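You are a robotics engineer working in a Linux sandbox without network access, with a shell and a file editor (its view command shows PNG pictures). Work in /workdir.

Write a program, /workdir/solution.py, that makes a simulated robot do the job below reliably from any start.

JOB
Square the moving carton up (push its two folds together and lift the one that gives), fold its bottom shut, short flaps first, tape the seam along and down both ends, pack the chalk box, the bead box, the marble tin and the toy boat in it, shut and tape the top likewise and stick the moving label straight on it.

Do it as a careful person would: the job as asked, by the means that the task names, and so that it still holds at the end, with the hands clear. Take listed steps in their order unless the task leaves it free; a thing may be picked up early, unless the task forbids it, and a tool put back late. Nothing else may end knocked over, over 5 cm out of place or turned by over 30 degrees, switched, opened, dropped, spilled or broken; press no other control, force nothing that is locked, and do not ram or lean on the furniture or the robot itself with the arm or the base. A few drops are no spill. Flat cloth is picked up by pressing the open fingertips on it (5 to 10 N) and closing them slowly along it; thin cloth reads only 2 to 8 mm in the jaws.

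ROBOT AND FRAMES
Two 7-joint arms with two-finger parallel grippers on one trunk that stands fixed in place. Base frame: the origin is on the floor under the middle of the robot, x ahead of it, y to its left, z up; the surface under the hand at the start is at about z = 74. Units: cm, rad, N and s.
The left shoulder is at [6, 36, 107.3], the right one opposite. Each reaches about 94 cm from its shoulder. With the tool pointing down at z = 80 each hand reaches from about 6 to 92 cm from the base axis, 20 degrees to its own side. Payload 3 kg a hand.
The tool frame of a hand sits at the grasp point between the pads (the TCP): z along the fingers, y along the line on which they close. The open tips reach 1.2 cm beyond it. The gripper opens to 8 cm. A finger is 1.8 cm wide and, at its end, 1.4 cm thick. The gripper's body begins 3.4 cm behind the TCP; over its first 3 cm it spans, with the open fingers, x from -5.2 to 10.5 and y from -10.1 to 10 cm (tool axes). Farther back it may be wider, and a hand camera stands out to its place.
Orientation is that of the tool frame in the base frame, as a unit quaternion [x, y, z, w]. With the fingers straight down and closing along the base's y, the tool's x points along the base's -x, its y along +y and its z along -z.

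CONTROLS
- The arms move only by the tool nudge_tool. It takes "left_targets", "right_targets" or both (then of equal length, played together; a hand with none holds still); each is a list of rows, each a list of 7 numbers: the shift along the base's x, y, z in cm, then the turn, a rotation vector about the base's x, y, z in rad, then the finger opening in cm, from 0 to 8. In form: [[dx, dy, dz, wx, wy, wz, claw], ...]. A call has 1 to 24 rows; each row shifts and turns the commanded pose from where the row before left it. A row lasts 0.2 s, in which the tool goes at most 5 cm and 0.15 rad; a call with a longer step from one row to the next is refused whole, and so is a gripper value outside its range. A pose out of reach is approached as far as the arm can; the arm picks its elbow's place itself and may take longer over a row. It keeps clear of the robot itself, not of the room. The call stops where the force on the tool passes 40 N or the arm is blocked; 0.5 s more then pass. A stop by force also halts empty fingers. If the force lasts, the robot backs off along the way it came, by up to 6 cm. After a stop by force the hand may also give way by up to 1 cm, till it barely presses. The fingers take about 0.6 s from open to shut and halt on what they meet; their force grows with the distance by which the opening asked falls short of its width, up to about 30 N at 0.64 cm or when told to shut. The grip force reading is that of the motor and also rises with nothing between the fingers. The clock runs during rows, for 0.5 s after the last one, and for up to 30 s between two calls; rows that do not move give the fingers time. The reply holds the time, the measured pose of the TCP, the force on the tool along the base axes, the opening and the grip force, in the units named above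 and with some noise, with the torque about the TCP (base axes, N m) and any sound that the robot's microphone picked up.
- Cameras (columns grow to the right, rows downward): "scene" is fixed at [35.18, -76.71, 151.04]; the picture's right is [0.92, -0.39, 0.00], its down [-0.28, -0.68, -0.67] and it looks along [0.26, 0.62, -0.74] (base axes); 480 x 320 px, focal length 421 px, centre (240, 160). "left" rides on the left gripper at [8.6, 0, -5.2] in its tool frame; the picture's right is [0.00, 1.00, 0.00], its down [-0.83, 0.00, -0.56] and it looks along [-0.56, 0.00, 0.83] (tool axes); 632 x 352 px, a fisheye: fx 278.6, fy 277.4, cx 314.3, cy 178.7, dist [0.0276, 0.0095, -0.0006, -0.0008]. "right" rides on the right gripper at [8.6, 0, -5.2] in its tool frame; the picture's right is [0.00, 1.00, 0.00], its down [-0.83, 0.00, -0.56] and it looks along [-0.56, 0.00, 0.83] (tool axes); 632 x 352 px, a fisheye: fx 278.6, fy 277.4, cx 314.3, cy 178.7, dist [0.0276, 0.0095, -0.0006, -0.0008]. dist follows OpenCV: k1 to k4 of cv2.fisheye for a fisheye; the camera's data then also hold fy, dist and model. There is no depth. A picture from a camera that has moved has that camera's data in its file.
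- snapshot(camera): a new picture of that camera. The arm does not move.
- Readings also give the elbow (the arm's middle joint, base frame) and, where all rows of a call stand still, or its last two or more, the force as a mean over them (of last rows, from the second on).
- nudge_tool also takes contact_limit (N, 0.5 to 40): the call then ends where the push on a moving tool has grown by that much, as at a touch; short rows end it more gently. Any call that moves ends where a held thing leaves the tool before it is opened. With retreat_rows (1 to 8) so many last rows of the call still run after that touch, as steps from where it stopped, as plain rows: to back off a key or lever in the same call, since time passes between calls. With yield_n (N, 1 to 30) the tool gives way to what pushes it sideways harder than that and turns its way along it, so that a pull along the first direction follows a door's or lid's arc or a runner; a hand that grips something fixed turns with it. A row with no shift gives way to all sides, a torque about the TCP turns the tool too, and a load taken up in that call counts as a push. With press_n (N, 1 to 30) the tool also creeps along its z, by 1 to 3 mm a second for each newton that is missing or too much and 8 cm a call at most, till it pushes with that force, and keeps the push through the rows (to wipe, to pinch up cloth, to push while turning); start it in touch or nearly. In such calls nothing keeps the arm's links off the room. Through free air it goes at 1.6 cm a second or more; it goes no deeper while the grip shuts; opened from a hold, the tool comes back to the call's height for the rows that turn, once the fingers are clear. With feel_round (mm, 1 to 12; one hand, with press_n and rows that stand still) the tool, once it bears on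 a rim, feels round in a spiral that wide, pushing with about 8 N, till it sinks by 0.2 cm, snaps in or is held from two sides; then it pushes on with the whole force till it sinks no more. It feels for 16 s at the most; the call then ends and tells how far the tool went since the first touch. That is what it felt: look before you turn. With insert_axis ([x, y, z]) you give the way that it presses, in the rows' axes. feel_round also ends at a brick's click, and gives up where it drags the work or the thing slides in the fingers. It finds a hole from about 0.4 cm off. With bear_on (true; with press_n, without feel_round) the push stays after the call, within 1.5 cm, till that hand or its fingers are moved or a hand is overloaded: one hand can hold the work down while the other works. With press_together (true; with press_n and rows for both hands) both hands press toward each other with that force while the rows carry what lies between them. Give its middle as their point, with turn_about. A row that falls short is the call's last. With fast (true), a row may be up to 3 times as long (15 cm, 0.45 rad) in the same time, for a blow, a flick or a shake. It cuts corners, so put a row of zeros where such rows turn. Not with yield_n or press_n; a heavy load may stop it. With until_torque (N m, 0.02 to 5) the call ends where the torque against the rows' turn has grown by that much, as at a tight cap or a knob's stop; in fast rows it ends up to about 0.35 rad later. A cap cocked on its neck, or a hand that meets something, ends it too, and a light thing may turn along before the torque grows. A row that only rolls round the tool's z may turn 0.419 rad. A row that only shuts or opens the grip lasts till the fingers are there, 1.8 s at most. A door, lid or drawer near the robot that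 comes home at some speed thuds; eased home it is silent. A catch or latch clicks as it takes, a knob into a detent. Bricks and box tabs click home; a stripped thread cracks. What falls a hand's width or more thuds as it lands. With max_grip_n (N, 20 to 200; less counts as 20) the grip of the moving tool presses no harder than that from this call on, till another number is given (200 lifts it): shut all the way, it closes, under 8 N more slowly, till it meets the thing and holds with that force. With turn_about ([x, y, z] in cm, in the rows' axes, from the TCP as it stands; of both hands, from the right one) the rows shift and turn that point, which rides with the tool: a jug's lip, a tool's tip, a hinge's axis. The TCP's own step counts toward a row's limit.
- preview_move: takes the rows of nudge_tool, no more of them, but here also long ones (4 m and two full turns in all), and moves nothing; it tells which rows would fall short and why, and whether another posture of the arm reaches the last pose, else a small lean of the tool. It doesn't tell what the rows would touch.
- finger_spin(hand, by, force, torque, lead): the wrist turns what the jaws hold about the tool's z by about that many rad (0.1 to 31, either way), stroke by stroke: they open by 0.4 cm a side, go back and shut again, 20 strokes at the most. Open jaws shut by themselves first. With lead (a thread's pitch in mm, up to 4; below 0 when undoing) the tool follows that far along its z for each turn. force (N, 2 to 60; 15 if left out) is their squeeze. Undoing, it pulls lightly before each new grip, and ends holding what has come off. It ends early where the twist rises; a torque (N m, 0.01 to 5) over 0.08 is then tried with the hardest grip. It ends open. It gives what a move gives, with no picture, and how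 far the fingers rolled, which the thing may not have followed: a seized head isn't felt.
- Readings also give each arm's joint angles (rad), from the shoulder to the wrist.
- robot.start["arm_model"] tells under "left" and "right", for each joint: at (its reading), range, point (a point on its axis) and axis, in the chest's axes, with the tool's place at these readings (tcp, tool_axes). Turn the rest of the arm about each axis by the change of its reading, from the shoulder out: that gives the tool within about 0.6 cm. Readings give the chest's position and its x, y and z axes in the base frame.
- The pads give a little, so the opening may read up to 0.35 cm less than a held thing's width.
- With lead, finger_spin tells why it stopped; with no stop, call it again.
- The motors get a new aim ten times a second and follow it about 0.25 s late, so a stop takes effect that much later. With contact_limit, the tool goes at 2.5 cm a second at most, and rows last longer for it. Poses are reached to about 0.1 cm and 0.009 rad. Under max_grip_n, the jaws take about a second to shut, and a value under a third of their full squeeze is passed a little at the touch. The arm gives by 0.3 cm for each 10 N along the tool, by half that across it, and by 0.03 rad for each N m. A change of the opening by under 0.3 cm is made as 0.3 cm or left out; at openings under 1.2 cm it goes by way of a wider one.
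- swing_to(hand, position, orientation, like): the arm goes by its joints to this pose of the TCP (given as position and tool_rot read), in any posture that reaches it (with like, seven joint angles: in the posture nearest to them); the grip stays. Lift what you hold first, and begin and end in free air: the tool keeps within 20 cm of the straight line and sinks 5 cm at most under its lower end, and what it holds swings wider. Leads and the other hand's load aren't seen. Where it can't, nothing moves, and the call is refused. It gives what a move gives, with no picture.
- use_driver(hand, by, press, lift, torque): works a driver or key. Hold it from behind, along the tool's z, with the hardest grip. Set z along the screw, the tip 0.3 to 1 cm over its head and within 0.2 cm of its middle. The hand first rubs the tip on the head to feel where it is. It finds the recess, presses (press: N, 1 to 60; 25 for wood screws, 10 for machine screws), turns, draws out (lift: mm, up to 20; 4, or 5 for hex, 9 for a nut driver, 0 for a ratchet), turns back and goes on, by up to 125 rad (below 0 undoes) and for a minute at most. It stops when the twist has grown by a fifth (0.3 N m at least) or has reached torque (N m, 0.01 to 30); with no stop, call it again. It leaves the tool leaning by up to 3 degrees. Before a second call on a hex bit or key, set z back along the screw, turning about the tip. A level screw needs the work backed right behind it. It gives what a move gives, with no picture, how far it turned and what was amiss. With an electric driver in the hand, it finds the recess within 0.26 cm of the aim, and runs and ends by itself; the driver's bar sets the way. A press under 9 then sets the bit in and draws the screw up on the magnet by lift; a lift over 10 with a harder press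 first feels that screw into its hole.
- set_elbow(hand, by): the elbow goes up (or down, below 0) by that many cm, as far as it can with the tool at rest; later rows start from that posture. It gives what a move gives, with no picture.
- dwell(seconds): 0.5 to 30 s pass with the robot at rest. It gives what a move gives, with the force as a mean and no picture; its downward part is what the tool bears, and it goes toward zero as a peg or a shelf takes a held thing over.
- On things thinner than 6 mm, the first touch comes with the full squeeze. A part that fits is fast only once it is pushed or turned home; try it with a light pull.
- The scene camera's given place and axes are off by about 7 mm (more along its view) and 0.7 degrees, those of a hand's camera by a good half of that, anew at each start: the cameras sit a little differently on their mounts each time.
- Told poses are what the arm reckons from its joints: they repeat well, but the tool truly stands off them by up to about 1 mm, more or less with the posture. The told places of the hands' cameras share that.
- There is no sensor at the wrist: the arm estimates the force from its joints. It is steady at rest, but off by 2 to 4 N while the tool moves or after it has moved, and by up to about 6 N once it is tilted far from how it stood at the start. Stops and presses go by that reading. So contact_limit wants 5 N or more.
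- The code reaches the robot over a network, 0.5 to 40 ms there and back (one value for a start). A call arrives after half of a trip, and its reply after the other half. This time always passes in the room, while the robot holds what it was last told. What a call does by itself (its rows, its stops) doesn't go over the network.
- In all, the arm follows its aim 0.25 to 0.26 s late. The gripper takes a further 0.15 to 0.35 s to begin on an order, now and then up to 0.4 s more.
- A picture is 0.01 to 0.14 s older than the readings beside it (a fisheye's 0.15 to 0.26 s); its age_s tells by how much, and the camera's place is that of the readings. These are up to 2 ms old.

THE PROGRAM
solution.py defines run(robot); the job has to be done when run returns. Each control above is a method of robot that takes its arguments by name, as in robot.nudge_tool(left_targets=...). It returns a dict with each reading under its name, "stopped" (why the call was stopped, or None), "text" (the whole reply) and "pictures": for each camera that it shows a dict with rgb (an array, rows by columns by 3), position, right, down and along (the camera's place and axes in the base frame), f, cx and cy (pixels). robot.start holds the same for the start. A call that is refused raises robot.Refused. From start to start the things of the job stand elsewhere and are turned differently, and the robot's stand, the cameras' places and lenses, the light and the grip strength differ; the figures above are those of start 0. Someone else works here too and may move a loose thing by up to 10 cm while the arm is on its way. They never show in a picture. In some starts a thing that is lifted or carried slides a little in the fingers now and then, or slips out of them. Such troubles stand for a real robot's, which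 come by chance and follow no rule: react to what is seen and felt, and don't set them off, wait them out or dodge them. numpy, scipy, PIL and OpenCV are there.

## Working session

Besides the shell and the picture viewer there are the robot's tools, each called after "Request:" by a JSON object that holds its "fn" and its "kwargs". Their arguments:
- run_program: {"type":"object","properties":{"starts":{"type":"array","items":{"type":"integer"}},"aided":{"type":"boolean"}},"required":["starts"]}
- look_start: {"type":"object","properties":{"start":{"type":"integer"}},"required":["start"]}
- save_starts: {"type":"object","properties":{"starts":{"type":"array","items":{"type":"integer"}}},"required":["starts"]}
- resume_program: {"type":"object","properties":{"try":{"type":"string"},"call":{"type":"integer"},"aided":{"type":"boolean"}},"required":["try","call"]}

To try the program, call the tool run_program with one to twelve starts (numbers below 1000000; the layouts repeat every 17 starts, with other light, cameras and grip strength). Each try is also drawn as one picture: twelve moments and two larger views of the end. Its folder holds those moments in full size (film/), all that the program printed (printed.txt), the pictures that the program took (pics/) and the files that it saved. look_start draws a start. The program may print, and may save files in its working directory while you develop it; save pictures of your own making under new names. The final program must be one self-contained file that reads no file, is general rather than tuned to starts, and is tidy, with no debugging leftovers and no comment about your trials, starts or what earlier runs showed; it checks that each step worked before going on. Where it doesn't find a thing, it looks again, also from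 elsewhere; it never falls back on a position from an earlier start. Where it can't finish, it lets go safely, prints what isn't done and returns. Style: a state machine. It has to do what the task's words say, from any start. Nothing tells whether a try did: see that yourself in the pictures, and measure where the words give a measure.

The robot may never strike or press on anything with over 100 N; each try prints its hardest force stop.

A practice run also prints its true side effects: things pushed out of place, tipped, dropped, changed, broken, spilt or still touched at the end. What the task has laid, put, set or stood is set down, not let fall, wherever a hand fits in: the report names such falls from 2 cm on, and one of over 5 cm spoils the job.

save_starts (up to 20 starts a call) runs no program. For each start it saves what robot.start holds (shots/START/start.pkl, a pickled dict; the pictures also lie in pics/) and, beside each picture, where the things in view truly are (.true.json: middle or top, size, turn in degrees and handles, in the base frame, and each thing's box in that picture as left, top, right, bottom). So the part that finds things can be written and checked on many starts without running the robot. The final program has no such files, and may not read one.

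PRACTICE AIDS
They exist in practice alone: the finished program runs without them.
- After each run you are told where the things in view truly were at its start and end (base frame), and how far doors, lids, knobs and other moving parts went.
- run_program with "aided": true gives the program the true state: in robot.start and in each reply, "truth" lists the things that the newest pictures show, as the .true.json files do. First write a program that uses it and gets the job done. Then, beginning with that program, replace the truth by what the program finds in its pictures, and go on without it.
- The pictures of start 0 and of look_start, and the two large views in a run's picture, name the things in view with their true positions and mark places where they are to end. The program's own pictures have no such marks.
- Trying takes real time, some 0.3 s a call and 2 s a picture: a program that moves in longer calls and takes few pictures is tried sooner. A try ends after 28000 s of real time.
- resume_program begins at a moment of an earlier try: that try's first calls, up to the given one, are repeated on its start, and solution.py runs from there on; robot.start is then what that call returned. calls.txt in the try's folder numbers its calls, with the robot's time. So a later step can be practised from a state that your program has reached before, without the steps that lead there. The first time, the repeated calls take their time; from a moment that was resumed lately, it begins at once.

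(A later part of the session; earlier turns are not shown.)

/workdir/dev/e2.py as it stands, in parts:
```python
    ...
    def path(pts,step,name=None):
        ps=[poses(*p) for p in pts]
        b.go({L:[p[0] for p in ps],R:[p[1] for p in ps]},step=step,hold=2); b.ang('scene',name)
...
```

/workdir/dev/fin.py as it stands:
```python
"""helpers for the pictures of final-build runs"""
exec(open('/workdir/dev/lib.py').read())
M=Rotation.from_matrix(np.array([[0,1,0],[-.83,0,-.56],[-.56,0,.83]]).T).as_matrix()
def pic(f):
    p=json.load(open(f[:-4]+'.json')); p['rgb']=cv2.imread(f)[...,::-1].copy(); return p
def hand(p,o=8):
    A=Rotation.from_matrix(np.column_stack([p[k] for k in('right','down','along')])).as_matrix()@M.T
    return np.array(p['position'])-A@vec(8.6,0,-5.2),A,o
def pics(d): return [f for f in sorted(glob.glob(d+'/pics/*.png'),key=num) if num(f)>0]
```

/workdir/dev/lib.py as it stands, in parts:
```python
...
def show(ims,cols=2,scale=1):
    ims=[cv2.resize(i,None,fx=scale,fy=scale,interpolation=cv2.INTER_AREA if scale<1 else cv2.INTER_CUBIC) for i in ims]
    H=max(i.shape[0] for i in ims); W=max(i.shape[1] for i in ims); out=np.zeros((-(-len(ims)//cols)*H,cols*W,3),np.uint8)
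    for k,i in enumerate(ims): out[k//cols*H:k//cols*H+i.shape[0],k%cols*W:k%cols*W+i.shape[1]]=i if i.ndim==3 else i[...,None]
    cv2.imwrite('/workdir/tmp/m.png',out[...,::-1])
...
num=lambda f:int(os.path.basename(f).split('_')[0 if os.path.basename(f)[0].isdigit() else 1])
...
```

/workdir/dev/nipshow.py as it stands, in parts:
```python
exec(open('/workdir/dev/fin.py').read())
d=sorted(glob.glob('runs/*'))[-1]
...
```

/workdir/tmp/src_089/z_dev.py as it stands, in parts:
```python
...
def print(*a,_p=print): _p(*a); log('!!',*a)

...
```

```bash
cd /workdir && cat src/a_geom.py | sed -n 1,200p; tail -75 runs/095_start1037/calls.txt | awk '{printf "%s; ", $0}'
```

```text
"""Squares up a moving carton, tapes its bottom, packs four toys, tapes its top and labels it.

Lengths are in cm and angles in degrees, joint angles in rad. A pose is a pair (position, rotation matrix).
"""
from collections import Counter, namedtuple
from contextlib import suppress
from functools import partial, reduce

import cv2
import numpy as np
from scipy.optimize import least_squares
from scipy.sparse import coo_matrix
from scipy.sparse.csgraph import dijkstra
from scipy.spatial import cKDTree
from scipy.spatial.transform import Rotation

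LEFT, RIGHT = "left", "right"
HANDS = (LEFT, RIGHT)
SIDE, OTHER = {LEFT: 1, RIGHT: -1}, {LEFT: RIGHT, RIGHT: LEFT}
X, Y, UP = np.eye(3)
TABLE = 74.0
WALL, FLAP, CARD = 10.1, 7.6, 0.35      # the carton is 22 by 15 inside
RIM = {True: 17.7, False: 10.35}        # height of its upper creases, bottom up or not
PINCH = 8.0                             # where a long flap is held, from its middle
BOARD = 1.1
FINGER_ROOM = 3.0


class Trouble(Exception):
    """A step did not work."""


# ---------------------------------------------------------------- geometry

def vec(*values):
    return np.array(values, float)


def unit(v):
    return np.asarray(v, float) / np.linalg.norm(v)


def sin(degrees):
    return np.sin(np.radians(degrees))


def cos(degrees):
    return np.cos(np.radians(degrees))


def steps(first, last, size):
    return np.linspace(first, last, int(abs(last - first) / size) + 2)


def heading(degrees):
    return vec(cos(degrees), sin(degrees), 0)


def bearing(v):
    return np.degrees(np.arctan2(v[1], v[0]))


def wrap(degrees, period=360):
    return (degrees + period / 2) % period - period / 2


def turn(axis, degrees):
    return Rotation.from_rotvec(unit(axis) * np.radians(degrees)).as_matrix()


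def tool(fingers, camera):
    """Orientation of a hand whose fingers point one way and whose camera stands out the other way."""
    z = unit(fingers)
    x = unit(camera - z * np.dot(camera, z))
    return np.column_stack([x, np.cross(z, x), z])


def leaning(camera, degrees=0.0):
    """Fingers down, camera toward a level direction, the wrist leaning toward the camera's side."""
    return tool(-UP * cos(degrees) - camera * sin(degrees), camera)


class Place:
    """A level frame: a along its heading, b to the left of that, z above the table."""

    def __init__(self, x, y, yaw):
        self.x, self.y, self.yaw = float(x), float(y), float(yaw)
        self.values = self.x, self.y, self.yaw
        self.a, self.b = heading(yaw), heading(yaw + 90)

    def __call__(self, a=0.0, b=0.0, z=0.0):
        return vec(self.x, self.y, TABLE + z) + a * self.a + b * self.b

    def local(self, point):
        d = point - self()
        return np.stack([d @ self.a, d @ self.b, d[..., 2]], -1)

    def pose(self, z=0.0):
        return self(0, 0, z), turn(UP, self.yaw)

    def moved(self, a=0.0, b=0.0, yaw=0.0):
        return Place(*self(a, b)[:2], self.yaw + yaw)

    def near(self, other, distance, angle):
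        return np.hypot(self.x - other.x, self.y - other.y) < distance and abs(wrap(self.yaw - other.yaw)) < angle

    def facing(self, yaw, period=180):
        """The same place with the one of its equivalent headings that is nearest to yaw."""
        return Place(self.x, self.y, yaw + wrap(self.yaw - yaw, period))


def compose(outer, inner):
    return outer[0] + outer[1] @ inner[0], outer[1] @ inner[1]


def inverse(pose):
    return -pose[1].T @ pose[0], pose[1].T


def raised(pose, shift):
    return (pose[0] + shift, *pose[1:])


def withdrawn(pose, distance):
    return raised(pose, -distance * pose[1][:, 2])


def leg(first, second):
    """The shift and the rotation vector from one pose to another."""
    return np.r_[second[0] - first[0], Rotation.from_matrix(second[1] @ first[1].T).as_rotvec()]


def advanced(pose, by):
    return pose[0] + by[:3], Rotation.from_rotvec(by[3:6]).as_matrix() @ pose[1]


def pieces(by, step, angle):
    return max(1, int(np.ceil(max(np.linalg.norm(by[:3]) / step, np.linalg.norm(by[3:]) / angle) - 1e-6)))


def dense(poses, step, angle):
    out = [poses[0][:2]]
    for first, second in zip(poses, poses[1:]):
        by = leg(first, second)
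        n = pieces(by, step, angle)
        out += [advanced(first, by * i / n) for i in range(1, n + 1)]
    return out


342 452.9 s nudge_tool; 343 452.9 s snapshot; 344 455.0 s nudge_tool; 345 457.1 s nudge_tool; 346 457.2 s preview_move; 347 459.2 s nudge_tool; 348 460.8 s nudge_tool; 349 460.8 s preview_move; 350 461.9 s nudge_tool; 351 462.0 s snapshot; 352 462.1 s preview_move; 353 462.1 s preview_move; 354 464.3 s nudge_tool; 355 464.3 s snapshot; 356 464.6 s preview_move; 357 466.5 s nudge_tool; 358 466.6 s snapshot; 359 468.4 s nudge_tool; 360 470.9 s nudge_tool; 361 471.0 s preview_move; 362 472.3 s nudge_tool; 363 472.4 s snapshot; 364 472.4 s preview_move; 365 472.5 s preview_move; 366 474.6 s nudge_tool; 367 474.7 s snapshot; 368 475.0 s preview_move; 369 476.9 s nudge_tool; 370 476.9 s snapshot; 371 478.6 s nudge_tool; 372 481.2 s nudge_tool; 373 481.2 s preview_move; 374 482.7 s nudge_tool; 375 482.8 s snapshot; 376 482.8 s preview_move; 377 482.9 s preview_move; 378 485.2 s nudge_tool; 379 485.3 s snapshot; 380 485.6 s preview_move; 381 487.3 s nudge_tool; 382 487.4 s snapshot; 383 488.9 s nudge_tool; 384 491.4 s nudge_tool; 385 491.5 s preview_move; 386 492.8 s nudge_tool; 387 492.9 s snapshot; 388 492.9 s preview_move; 389 493.0 s preview_move; 390 495.6 s nudge_tool; 391 495.6 s snapshot; 392 495.9 s preview_move; 393 497.7 s nudge_tool; 394 497.7 s snapshot; 395 499.5 s nudge_tool; 396 502.4 s nudge_tool; 397 502.4 s preview_move; 398 503.8 s nudge_tool; 399 503.8 s snapshot; 400 503.9 s preview_move; 401 505.0 s nudge_tool; 402 505.1 s preview_move; 403 508.0 s nudge_tool; 404 508.0 s preview_move; 405 509.0 s nudge_tool; 406 510.5 s nudge_tool; 407 510.5 s snapshot; 408 510.8 s preview_move; 409 512.7 s nudge_tool; 410 512.7 s snapshot; 411 514.5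 s nudge_tool; 412 517.3 s nudge_tool; 413 517.3 s preview_move; 414 518.7 s nudge_tool; 415 518.7 s snapshot; 416 520.5 s nudge_tool; 
```

```bash
cd /workdir && cat src/d_view.py
```

```text
# ---------------------------------------------------------------- pictures

# A tint holds the logs of red over green, of green over blue and of green, all against the white table.
TINT = np.array([[1, 0, 0], [-1, 1, 1], [0, -1, 0]], np.float32)
CARD_TINT, YELLOW_TINT, BROWN_TINT = vec(0.186, 0.28, -0.43), vec(0.1, 0.475, -0.28), vec(0.19, 0.132, -0.9)
GLARE = 248

# The hue of a colour's tint, the hue's spread, and the least and most saturation.
COLOURS = {"card": (57, 13, 0.17, 0.62), "yellow": (79, 11, 0.25, 0.9), "brown": (34, 14, 0.11, 0.45),
           "blue": (-133, 22, 0.25, 3), "purple": (-64, 25, 0.25, 3), "red": (3, 20, 0.45, 3),
           "teal": (-178, 22, 0.25, 3), "green": (151, 18, 0.4, 3)}
HAND_BALLS = [*((0, y, -6.5, 3.9) for y in (-7.5, -3.7, 0, 3.7, 7.5)), (9, 0, -6.8, 3.6),
              *((0, 0, z, 5.2) for z in (-12, -17, -22, -27))]


class Camera:
    """What is learnt about a hand's camera: its white, and a shift and turn of its mount in its own axes."""

    def __init__(self):
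        self.white, self.mount = None, np.zeros(6)


class View:
    """A picture from a hand's camera."""

    def __init__(self, camera, picture, own, other):
        self.camera, self.position = camera, np.array(picture["position"], float)
        self.axes = Rotation.from_matrix(np.column_stack([picture[k] for k in ("right", "down", "along")])).as_matrix()
        self.focal, self.centre = vec(picture["f"], picture["fy"]), vec(picture["cx"], picture["cy"])
        self.lens = np.r_[np.array(picture["dist"], float)[::-1], 1]
        self.rgb = cv2.GaussianBlur(np.asarray(picture["rgb"], np.float32), (0, 0), 0.8)
        self.free = self.unblocked(own, other)
        light = np.log(self.rgb + 4)
        if camera.white is None:
            camera.white = self.balance(light)
        light -= camera.white @ np.linalg.inv(TINT)
        self.tint = np.where(self.rgb > GLARE, light.max(2, keepdims=True), light) @ TINT

    def balance(self, light):
        """The camera's white. The table may be too bright to show it, so it is told from the card."""
        pixels = self.project(grid(vec(65, 0, TABLE), 32, 60, 1))
        tints = self.sample(light, pixels)[self.sample(self.free * (self.rgb.max(2) < GLARE), pixels) > 0.9] @ TINT
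        near, casts = cKDTree(tints[:, :2]).query_ball_point, grid(vec(0.05, 0.08, 0), 0.24, 0.2, 0.01).reshape(-1, 3)
        votes = sum(np.sqrt(near((casts + tint)[:, :2], 0.03, return_length=True))
                    for tint in (0 * X, CARD_TINT, YELLOW_TINT, BROWN_TINT))
        card = tints[near((casts[np.argmax(votes)] + CARD_TINT)[:2], 0.05)]
        if len(card) < 150:
            raise Trouble("the carton is not in view")
        return (np.median(card, 0) - CARD_TINT).astype(np.float32)

    def unblocked(self, own, other):
        """Where the picture shows neither the lens's rim nor a hand; each is a position, axes and an opening."""
        free = np.zeros(self.rgb.shape[:2], np.uint8)
        cv2.circle(free, tuple(map(int, self.centre)), int(self.focal[0] * 1.1), 1, -1)
        free[-22:] = free[:3] = 0
        for side in (-1, 1):
            finger = [(x, side * (own[2] / 2 + y), z) for x in (-1.1, 1.1) for y, z in
                      ((-0.2, 1.35), (1.6, 1.35), (-0.2, -1.2), (3.3, -2), (0.3, -3.4), (4.5, -3.4))]
            corners = self.project(own[0] + np.array(finger) @ own[1].T).astype(np.int32)
            cv2.fillConvexPoly(free, cv2.convexHull(corners), 0)
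        fingers = [(0, side * (other[2] / 2 + radius - 0.5), z, radius) for side in (-1, 1)
                   for z, radius in ((0.4, 1.2), (-1, 1.3), (-2.6, 1.7))]
        for *middle, radius in fingers + HAND_BALLS:
            point = other[0] + other[1] @ middle
            if unit(point - self.position) @ self.axes[:, 2] > 0.1:
                size = self.focal[0] * radius / np.linalg.norm(point - self.position)
                cv2.circle(free, tuple(map(int, self.project(point))), int(size), 0, -1)
        return cv2.erode(free, np.ones((9, 9), np.uint8)).astype(np.float32)

    def eye(self, mount=None):
        mount = self.camera.mount if mount is None else mount
        return self.position + self.axes @ mount[:3], self.axes @ Rotation.from_rotvec(mount[3:]).as_matrix()

    def project(self, points, mount=None):
        position, axes = self.eye(mount)
        d = (points - position) @ axes
        off = np.hypot(d[..., 0], d[..., 1]) + 1e-9
        angle = np.minimum(np.arctan2(off, d[..., 2]), 1.6)
        return self.centre + self.focal * d[..., :2] * (angle * np.polyval(self.lens, angle ** 2) / off)[..., None]

    def rays(self, pixels):
        d = (pixels - self.centre) / self.focal
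        angle = bent = np.linalg.norm(d, axis=-1, keepdims=True) + 1e-9
        for _ in range(5):
            angle = bent / np.polyval(self.lens, angle ** 2)
        return np.concatenate([d * np.sin(angle) / bent, np.cos(angle)], -1) @ self.eye()[1].T

    @staticmethod
    def sample(image, pixels):
        where = pixels.reshape(len(pixels), -1, 2).astype(np.float32)
        return cv2.remap(image, where, None, cv2.INTER_LINEAR).reshape(pixels.shape[:-1] + image.shape[2:])

    def like(self, colour):
        """How much each pixel has a colour, from 0 to 1."""
        warm, sunny, bright = np.moveaxis(self.tint, 2, 0)
        if colour == "card":
            warm = np.where(self.rgb[..., 0] > GLARE, np.maximum(warm, sunny * CARD_TINT[0] / CARD_TINT[1]), warm)
        strength = np.hypot(warm, sunny)
        if colour == "white":
            return np.clip((0.2 - strength) / 0.1, 0, 1) * np.clip((bright + 0.9) / 0.5, 0, 1)
        if colour == "label":
            return np.minimum(1, self.like("white") + self.like("green"))
        hue, spread, least, most = COLOURS[colour]
        off = wrap(np.degrees(np.arctan2(sunny, warm)) - hue) / spread
        return (np.clip((strength - least) / 0.12 + 0.5, 0, 1) * np.clip((most - strength) / 0.12 + 0.5, 0, 1)
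                / (1 + off ** 4)).astype(np.float32)


def grid(middle, half_x, half_y, cell):
    x, y = np.meshgrid(np.arange(-half_x, half_x + 0.01, cell), np.arange(-half_y, half_y + 0.01, cell))
    return middle + np.stack([x, y, 0 * x], -1)


def find_patch(views, colour, size, middle, reach, cell, plain=True):
    """The place, and how well it is filled, of the level rectangle within reach that best covers a colour."""
    points = grid(middle, reach, reach, cell)
    pixels = [view.project(points) for view in views]
    seen = [view.sample(view.free, at) * (np.abs(points[..., 0] - 62) < 38) for view, at in zip(views, pixels)]
    score = sum(s * view.sample(1 - (1 - view.like(colour)) * (1.2 + 0.6 * plain * view.like("white")), at)
                for view, at, s in zip(views, pixels, seen))
    score = score / np.maximum(sum(seen), 1)
    best, centre = (-1, None), ((len(points) - 1) / 2,) * 2
    for yaw in range(-90, 90, 3):
        spin = cv2.getRotationMatrix2D(centre, yaw, 1)
        filled = cv2.blur(cv2.warpAffine(score, spin, score.shape), [int(s / cell) | 1 for s in size])
        _, most, _, at = cv2.minMaxLoc(filled)
        if most > best[0]:
            best = most, Place(*middle[:2], yaw).moved(*(np.array(at) - centre) * cell)
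    return best[1], best[0]


# ---------------------------------------------------------------- fitting shapes to outlines
# A shape is an array of slabs, each a corner and three edges.

def block(x, y, z):
    return np.array([[(x[0], y[0], z[0]), (x[1] - x[0]) * X, (y[1] - y[0]) * Y, (z[1] - z[0]) * UP]])


def disc(x, y, radius, z):
    bar = block(0.978 * radius * vec(-1, 1), 0.262 * radius * vec(-1, 1), z)
    return np.concatenate([posed(bar, (vec(x, y, 0), turn(UP, yaw))) for yaw in range(0, 180, 30)])


def posed(slabs, pose):
    return slabs @ pose[1].T + np.outer(vec(1, 0, 0, 0), pose[0])


def level(slabs, height, x, y, yaw):
    return posed(slabs, Place(x, y, yaw).pose(height))


def covered(view, slabs, pixels):
    """Whether the rays through some pixels meet any of the slabs."""
    own = np.linalg.inv(slabs[:, 1:])
    start = np.einsum("si,sij->sj", view.eye()[0] - slabs[:, 0], own)[:, None]
    along = np.einsum("ni,sij->snj", view.rays(pixels), own) + 1e-12
    first, second = -start / along, (1 - start) / along
    return (np.minimum(first, second).max(2) < np.maximum(first, second).min(2)).any(0)


def on_slabs(slabs, index, shares):
    return slabs[index, 0] + np.einsum("ni,nij->nj", shares, slabs[index, 1:])


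def outline(view, slabs, spacing):
    """Points of a shape's outline in a view: their slab, their place on it, their pixel and the outward direction."""
    eyes = np.einsum("si,sij->sj", view.eye()[0] - slabs[:, 0], np.linalg.inv(slabs[:, 1:]))
    found = []
    for i, eye in enumerate(eyes):
        facing = eye < 0, eye > 1
        for k, m, n in ((0, 1, 2), (1, 2, 0), (2, 0, 1)):
            count = int(np.linalg.norm(slabs[i, k + 1]) / spacing)
            for s, t in ((0, 0), (0, 1), (1, 0), (1, 1)):
                if count and facing[s][m] != facing[t][n]:
                    rows = np.zeros((count, 7))
                    rows[:, [0, 1 + m, 1 + n, 4 + k]] = i, s, t, 1
                    rows[:, 1 + k] = (np.arange(count) + 0.5) / count
                    found.append(rows)
    found = np.concatenate(found)
    index, shares, edge = found[:, 0].astype(int), found[:, 1:4], found[:, 4:]
    pixels = view.project(on_slabs(slabs, index, shares))
    along = view.project(on_slabs(slabs, index, shares + 0.01 * edge)) - pixels
    inward = view.project(on_slabs(slabs, index, shares + 0.05 * (0.5 - shares) * (1 - edge))) - pixels
    normals = along[:, ::-1] * vec(1, -1) / (np.linalg.norm(along, axis=1, keepdims=True) + 1e-9)
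    normals *= -np.sign((normals * inward).sum(1, keepdims=True))
    keep = (view.sample(view.free, pixels) > 0.9) & ~covered(view, slabs, pixels + 2.5 * normals)
    return index[keep], shares[keep], pixels[keep], normals[keep]


def edges(view, like, pixels, normals, reach):
    """How far outward from each pixel a colour ends, and how clearly."""
    offsets = np.arange(-reach - 4, reach + 4.1, 0.5)
    lines = pixels[:, None] + normals[:, None] * offsets[:, None]
    colour, rgb = view.sample(like, lines), view.sample(view.rgb, lines)
    step = (colour[:, :-16] + colour[:, 3:-13] - colour[:, 13:-3] - colour[:, 16:]) / 2
    step *= view.sample(view.free, lines)[:, 8:-8]
    sharp = np.linalg.norm(rgb[:, 6:-10] - rgb[:, 10:-6], axis=2)
    best = np.argmax(step * np.sqrt(sharp) * (1 - 0.4 * np.abs(offsets[8:-8]) / reach), 1)
    return offsets[8:-8][best], np.clip(step[np.arange(len(best)), best], 0, 1)


class Fit:
    """Values of a shape that make its outline meet the ends of a colour in some views."""

    def __init__(self, shape, colour, views, values, spread, spacing=0.8):
        self.shape, self.views, self.spacing = shape, views, spacing
        self.likes = [view.like(colour) for view in views]
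        self.prior, self.spread = np.array(values, float), np.array(spread, float)
        self.values, self.pairs, self.agreement, self.support = self.prior, [], 0.0, 0.0

    @property
    def place(self):
        return Place(*self.values[:3])

    def match(self, reach):
        slabs, self.pairs, agree = self.shape(*self.values), [], [np.zeros(12)]
        for view, like in zip(self.views, self.likes):
            index, shares, pixels, normals = outline(view, slabs, self.spacing)
            if len(index):
                offset, weight = edges(view, like, pixels, normals, reach)
                self.pairs.append((view, index, shares, pixels + offset[:, None] * normals, normals, weight))
                agree.append((np.abs(offset) < 2.1) & (weight > 0.25))
        self.agreement, self.support = np.concatenate(agree).mean(), (np.concatenate(agree) - 0.4).sum()

    def search(self, reach, swing):
        """Takes the first three values, a level place, to the best within a distance and an angle."""
        slabs, middle = self.shape(*self.values), vec(*self.values[:2], 0)
        shifts, yaws = grid(0 * UP, reach, reach, 0.8).reshape(-1, 1, 3), np.arange(-swing, swing + 1, 5)
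        score = np.zeros((len(yaws), len(shifts)))
        for view, like in zip(self.views, self.likes):
            index, shares, _, normals = outline(view, slabs, 2 * self.spacing)
            for row, yaw in zip(score, yaws if len(index) else ()):
                pixels = view.project((on_slabs(slabs, index, shares) - middle) @ turn(UP, yaw).T + middle + shifts)
                step = view.sample(like, pixels - 7 * normals) - view.sample(like, pixels + 7 * normals)
                row += (step * view.sample(view.free, pixels)).sum(1)
        i, j = np.unravel_index(np.argmax(score), score.shape)
        self.prior = self.values = np.r_[self.values[:3] + vec(*shifts[j, 0, :2], yaws[i]), self.values[3:]]
        return self

    def sweep(self, which, choices):
        """Takes one of the values to the best of some choices."""
        def evidence(choice):
            slabs, total = self.shape(*np.where(np.arange(len(self.values)) == which, choice, self.values)), 0
            for view, like in zip(self.views, self.likes):
                _, _, pixels, normals = outline(view, slabs, 2 * self.spacing)
                if len(pixels):
                    total += sum((view.sample(like, pixels - k * normals) - view.sample(like, pixels + k * normals)
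                                  - 0.4).sum() for k in (4, 9))
            return total

        self.prior = self.values = self.values.copy()
        self.values[which] = max(choices, key=evidence)

    def misses(self, values, mounts, scale):
        slabs, out = self.shape(*values), [(values - self.prior) / self.spread * 3]
        for view, index, shares, pixels, normals, weight in self.pairs:
            miss = ((view.project(on_slabs(slabs, index, shares), mounts.get(view.camera)) - pixels) * normals).sum(1)
            out.append(weight * np.sign(miss) * scale * np.sqrt(np.log1p((miss / scale) ** 2)))
        return np.concatenate(out)


def settle(fits, reaches=(14, 8, 4, 4), cameras=()):
    """Refines some fits together, and with them the mounts of some cameras."""
    play = vec(0.27, 0.27, 0.27, 0.005, 0.005, 0.005)
    cuts = np.cumsum([len(fit.values) for fit in fits] + [6] * len(cameras))[:-1]
    for reach in reaches:
        def misses(values):
            parts = np.split(values, cuts)
            mounts = {camera: part * play for camera, part in zip(cameras, parts[len(fits):])}
            return np.concatenate([fit.misses(part, mounts, reach / 4) for fit, part in zip(fits, parts)]
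                                  + [3 * part for part in parts[len(fits):]])

        for fit in fits:
            fit.match(reach)
        start = np.concatenate([fit.values for fit in fits] + [camera.mount / play for camera in cameras])
        parts = np.split(least_squares(misses, start, max_nfev=6, x_scale="jac").x, cuts)
        for fit, part in zip(fits, parts):
            fit.values = part
        for camera, part in zip(cameras, parts[len(fits):]):
            camera.mount = part * play
    for fit in fits:
        fit.match(4)
    return fits[0]


# ---------------------------------------------------------------- the shapes of the things

def carton(origin, u, v, shear, first=(0, 0, 0, 0), second=(0, 0, 0, 0)):
    """Walls and flaps round the carton's middle; u is along a long wall. The flaps' angles are inward from straight."""
    w = np.cross(u, v)
    long, short = 22 * u, 15 * (cos(shear) * u + sin(shear) * v)
    corner, slabs = origin - (long + short) / 2, []
    for i, side in enumerate((long, short, -long, -short)):
        out = unit(np.cross(side, w))
        slabs.append([corner - WALL / 2 * w, side, CARD * out, WALL * w])
        for end, angle in ((w, first[i]), (-w, second[i])):
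            thick = CARD * (out * cos(angle) + end * sin(angle))
            slabs.append([corner + (WALL * end + 0.5 * unit(side) + CARD * out - thick) / 2, side - 0.5 * unit(side),
                          thick, FLAP * (end * cos(angle) - out * sin(angle))])
        corner = corner + side
    return np.array(slabs)


def lying_carton(x, y, yaw, shear=2):
    """Placed by its left fold."""
    fold = Place(x, y, yaw)
    return carton(fold(11 + 7.5 * cos(shear), 0, CARD + 7.5 * sin(shear)), fold.a, UP, shear)


def flat_carton(x, y, yaw):
    return lying_carton(*Place(x, y, yaw)(-18.5)[:2], yaw)


def standing_carton(bottom_up, x, y, yaw, shear, *flaps):
    """The upper flaps are in the order of their sides: b, -a, -b, a."""
    box = Place(x, y, yaw)
    middle = box(0, 0, RIM[bottom_up] - WALL / 2)
    return carton(middle, -box.a, -box.b, shear, flaps, [0 if bottom_up else 90] * 4)


board = partial(level, block((-17.5, 17.5), (-15, 15), (0, BOARD)), 0)

# The label has its green band toward x. The fingertips hold it at NIP, which is its origin while it is held.
LABEL, FEEDER, NIP = block((-5.7, 5.7), (-3.8, 3.8), (-0.02, 0)), 8.6, -3.9
BAND = block((2.85 - NIP, 5.7 - NIP), (-3.8, 3.8), (-0.02, 0))
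LABEL_GRIP = -1.2 * X, tool(X, -Y)

# The gun's frame has its origin where the handle is held, x toward the roller and z along the roll's axis.
HUB = disc(8.4, 2.67, 3.7, (2.3, 2.6))
GUN = np.concatenate([block((-10.3, 2.6), (-1, 1), (-1.8, 1.2)), HUB])
GUN_HEIGHT, ROLLER = 2.9, vec(19.05, -3.3, 0)
GUN_GRIP = np.zeros(3), turn(Y, -27) @ np.diag([1.0, -1, -1])
GUN_POINTS = np.array([ROLLER, (8.4, 8.2, 0), (-10.3, 0, 0)]) @ GUN_GRIP[1]


# A toy is held with the TCP at a height over its foot; its slot is where the TCP goes in the carton: a, b, z, and the
# hand's roll and lean, which keep its body and camera off the rim.
Toy = namedtuple("Toy", "name colour size slabs grip slot")
HULL = np.concatenate([block((-4.2, 3.2), (-2, 2), (0, 1.7)), [[(0.4, 0, 0), (2.8, -2, 0), (2.8, 2, 0), 1.7 * UP]]])
TOYS = (Toy("chalk box", "blue", (9.2, 5.4), block((-4.6, 4.6), (-2.7, 2.7), (0, 2.6)), 2.4, (0, -0.8, 2.95, 0, 22)),
        Toy("bead box", "purple", (7.8, 5), block((-3.9, 3.9), (-2.5, 2.5), (0, 3.4)), 3.3, (6.2, 0.8, 4.9, 23, 11)),
        Toy("marble tin", "red", (5.4, 5.4), disc(0, 0, 2.7, (0, 3.5)), 3.4, (-6.1, 0.8, 5.2, -21, 11)),
        Toy("toy boat", "teal", (8.6, 4), HULL, 1.8, (0, -0.3, 4.85, 0, 16)))
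```

```bash
cd /workdir && cat > tmp/v.py <<'E'
exec(open('/workdir/dev/fin.py').read())
d='runs/095_start1037'
fs=pics(d); print(len(fs))
sel=fs[-42:-22]
ims=[]
for f in sel:
    p=pic(f); h=hand(p); im=p['rgb'].copy(); cv2.putText(im,os.path.basename(f)+' '+str(np.round(h[0],1)),(2,20),0,.7,(255,0,0),2); ims.append(im)
show(ims,4,.5)
E
python3 tmp/v.py; sed -n 290,345p runs/095_start1037/calls.txt | awk '{printf "%s; ", $0}'
```

```text
73
290 389.5 s snapshot; 291 390.9 s nudge_tool; 292 393.2 s nudge_tool; 293 393.3 s snapshot; 294 395.1 s nudge_tool; 295 397.0 s nudge_tool; 296 397.0 s preview_move; 297 399.0 s nudge_tool; 298 399.0 s snapshot; 299 399.1 s snapshot; 300 400.8 s nudge_tool; 301 400.8 s snapshot; 302 404.0 s nudge_tool; 303 407.4 s nudge_tool; 304 408.9 s nudge_tool; 305 411.3 s nudge_tool; 306 411.3 s preview_move; 307 412.6 s nudge_tool; 308 412.6 s snapshot; 309 412.7 s preview_move; 310 412.7 s preview_move; 311 415.1 s nudge_tool; 312 415.1 s snapshot; 313 415.4 s preview_move; 314 418.5 s nudge_tool; 315 418.5 s snapshot; 316 419.9 s nudge_tool; 317 422.3 s nudge_tool; 318 422.4 s snapshot; 319 424.4 s nudge_tool; 320 426.6 s nudge_tool; 321 426.6 s preview_move; 322 429.0 s nudge_tool; 323 429.0 s snapshot; 324 429.1 s snapshot; 325 430.9 s nudge_tool; 326 430.9 s snapshot; 327 434.0 s nudge_tool; 328 437.4 s nudge_tool; 329 439.1 s nudge_tool; 330 441.5 s nudge_tool; 331 441.5 s preview_move; 332 442.9 s nudge_tool; 333 442.9 s snapshot; 334 443.0 s preview_move; 335 443.1 s preview_move; 336 446.1 s nudge_tool; 337 446.2 s snapshot; 338 446.5 s preview_move; 339 449.0 s nudge_tool; 340 449.1 s snapshot; 341 450.5 s nudge_tool; 342 452.9 s nudge_tool; 343 452.9 s snapshot; 344 455.0 s nudge_tool; 345 457.1 s nudge_tool; 
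```

View /workdir/tmp/m.png

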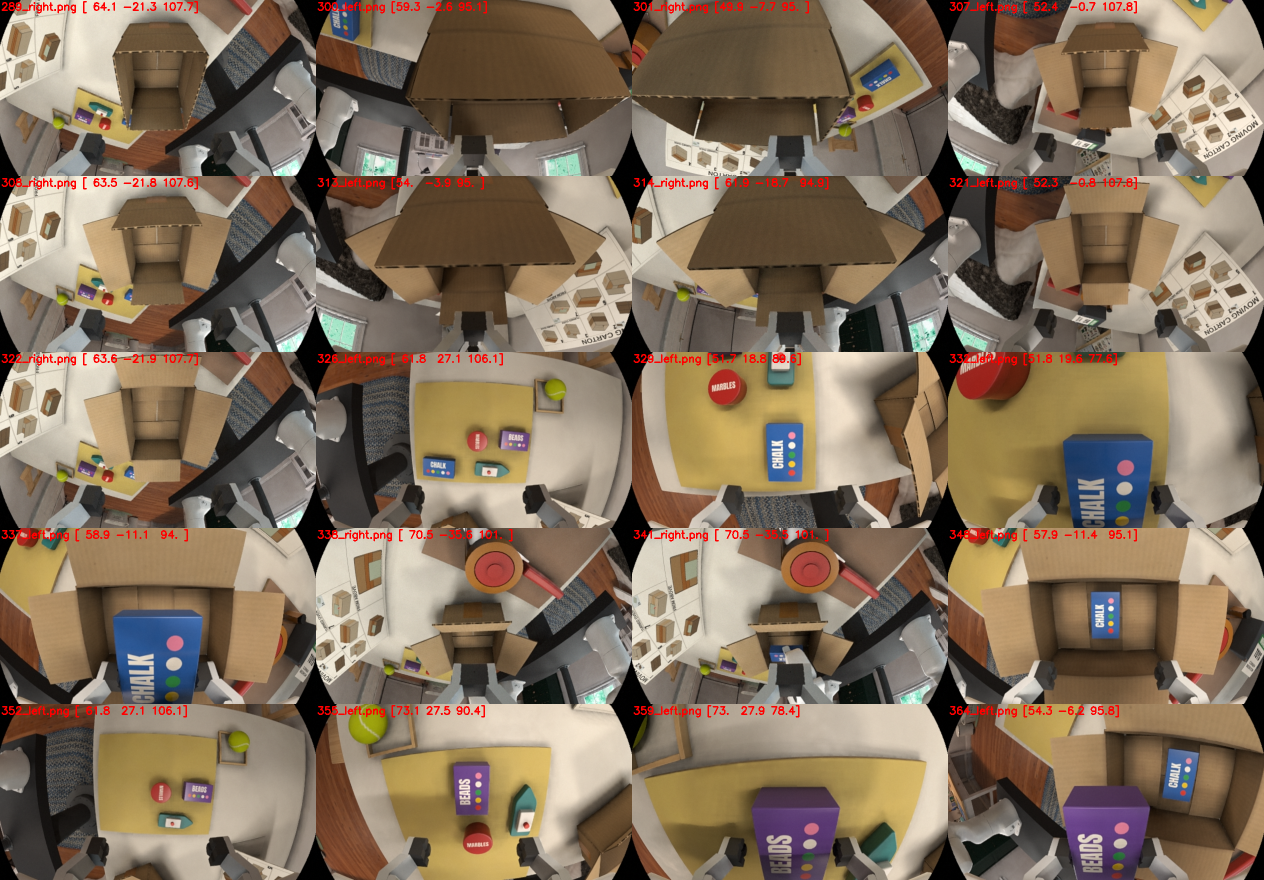

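```bash
cd /workdir && sed -i 's/fs\[-42:-22\]/fs[-19:-7]/' tmp/v.py && python3 tmp/v.py; ls runs/095_start1037; head -5 runs/095_start1037/calls.txt
```

```text
73
calls.txt
film
film.png
pics
printed.txt
solution.py
1 1.3 s nudge_tool
2 4.0 s swing_to
3 6.6 s swing_to
4 7.3 s nudge_tool
5 7.3 s preview_move
```

View /workdir/tmp/m.png

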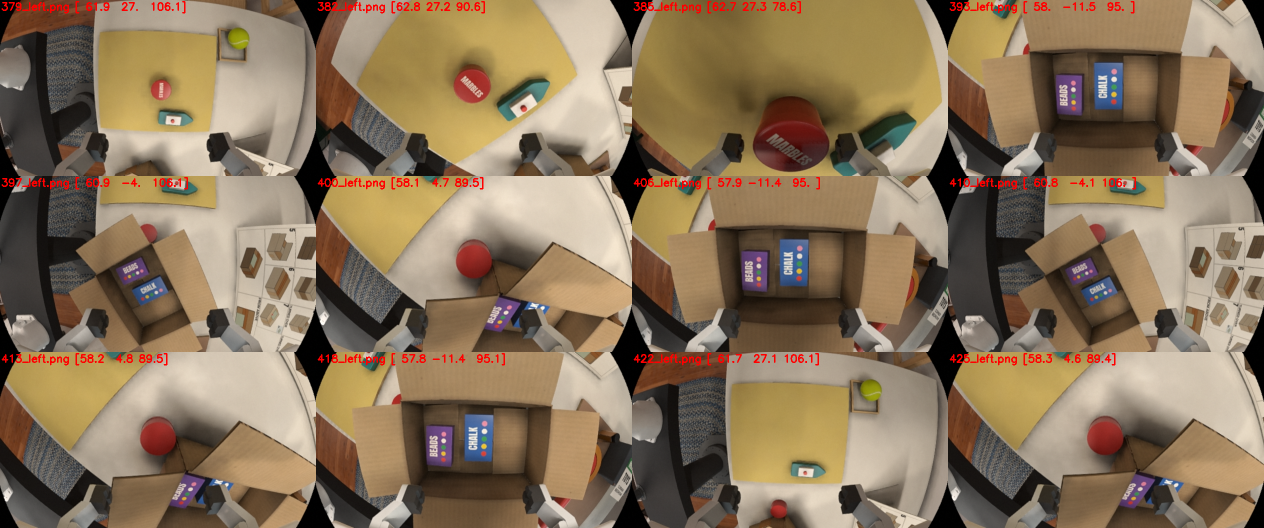

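```bash
cd /workdir && cat > tmp/v.py <<'E'
exec(open('/workdir/dev/fin.py').read())
d='runs/095_start1032'
fs=pics(d); print(len(fs))
calls=[l.split() for l in open(d+'/calls.txt')]
sn=[c for c in calls if c[-1]=='snapshot']; print(len(sn))
sel=[f for f in fs if 'left' in f and 325<num(f)<470]
ims=[]
for f in sel[:24]:
    p=pic(f); h=hand(p); im=p['rgb'].copy(); cv2.putText(im,os.path.basename(f)+' '+str(np.round(h[0],1)),(2,20),0,.7,(255,0,0),2); ims.append(im)
show(ims,4,.5)
E
python3 tmp/v.py; sed -n 275,345p runs/095_start1032/calls.txt | awk '{printf "%s; ", $0}'; grep -l "slipped" runs/*/printed.txt | wc -l; grep -H "slipped" runs/*/printed.txt | cut -c1-120 | tail -70; ls -d runs/* | wc -l
```

```text
99
99
275 357.1 s snapshot; 276 362.4 s nudge_tool; 277 364.7 s nudge_tool; 278 364.8 s preview_move; 279 364.8 s preview_move; 280 365.7 s nudge_tool; 281 365.7 s snapshot; 282 365.7 s snapshot; 283 366.2 s preview_move; 284 366.2 s preview_move; 285 368.1 s nudge_tool; 286 368.2 s snapshot; 287 368.4 s preview_move; 288 371.2 s nudge_tool; 289 371.2 s snapshot; 290 372.6 s nudge_tool; 291 374.9 s nudge_tool; 292 374.9 s snapshot; 293 376.5 s nudge_tool; 294 378.4 s nudge_tool; 295 378.4 s preview_move; 296 382.4 s nudge_tool; 297 383.7 s nudge_tool; 298 385.6 s nudge_tool; 299 385.7 s preview_move; 300 386.8 s nudge_tool; 301 386.8 s snapshot; 302 386.8 s preview_move; 303 386.8 s preview_move; 304 389.4 s nudge_tool; 305 389.4 s snapshot; 306 389.5 s preview_move; 307 392.4 s nudge_tool; 308 392.4 s snapshot; 309 393.8 s nudge_tool; 310 396.1 s nudge_tool; 311 396.1 s snapshot; 312 397.7 s nudge_tool; 313 399.6 s nudge_tool; 314 399.6 s preview_move; 315 402.1 s nudge_tool; 316 402.2 s snapshot; 317 402.2 s snapshot; 318 403.9 s nudge_tool; 319 403.9 s snapshot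; 320 407.1 s nudge_tool; 321 408.4 s nudge_tool; 322 410.5 s nudge_tool; 323 410.5 s preview_move; 324 411.8 s nudge_tool; 325 411.9 s snapshot; 326 411.9 s preview_move; 327 411.9 s preview_move; 328 414.2 s nudge_tool; 329 414.2 s snapshot; 330 414.4 s preview_move; 331 416.3 s nudge_tool; 332 416.3 s snapshot; 333 417.7 s nudge_tool; 334 420.0 s nudge_tool; 335 420.0 s snapshot; 336 421.6 s nudge_tool; 337 423.5 s nudge_tool; 338 423.5 s preview_move; 339 426.2 s nudge_tool; 340 426.2 s snapshot; 341 426.2 s snapshot; 342 428.0 s nudge_tool; 343 428.0 s snapshot; 344 431.1 s nudge_tool; 345 434.4 s nudge_tool; 19
runs/068_start57/printed.txt:In take_toy: what was held has slipped out
runs/069_start86/printed.txt:In take_toy: what was held has slipped out
runs/070_start88/printed.txt:In take_gun: what was held has slipped out
runs/076_start247/printed.txt:In take_gun: what was held has slipped out
runs/076_start299/printed.txt:In take_gun: what was held has slipped out
runs/078_start316/printed.txt:In pack_toy: what was held has slipped out
runs/078_start320/printed.txt:In take_toy: what was held has slipped out
runs/082_start334/printed.txt:In take_gun: what was held has slipped out
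runs/082_start343/printed.txt:In take_gun: what was held has slipped out
runs/084_start1000/printed.txt:In take_toy: what was held has slipped out
runs/084_start1001/printed.txt:In take_toy: what was held has slipped out
runs/084_start1010/printed.txt:In take_toy: what was held has slipped out
runs/088_start1013/printed.txt:In take_gun: what was held has slipped out
runs/089_start1025/printed.txt:In take_toy: what was held has slipped out
runs/089_start118204/printed.txt:In take_gun: what was held has slipped out
runs/095_start1031/printed.txt:In take_toy: what was held has slipped out
runs/095_start1032/printed.txt:In pack_toy: what was held has slipped out
runs/095_start1032/printed.txt:In take_toy: what was held has slipped out
runs/095_start1035/printed.txt:In take_gun: what was held has slipped out
runs/095_start1037/printed.txt:In pack_toy: what was held has slipped out
237
```

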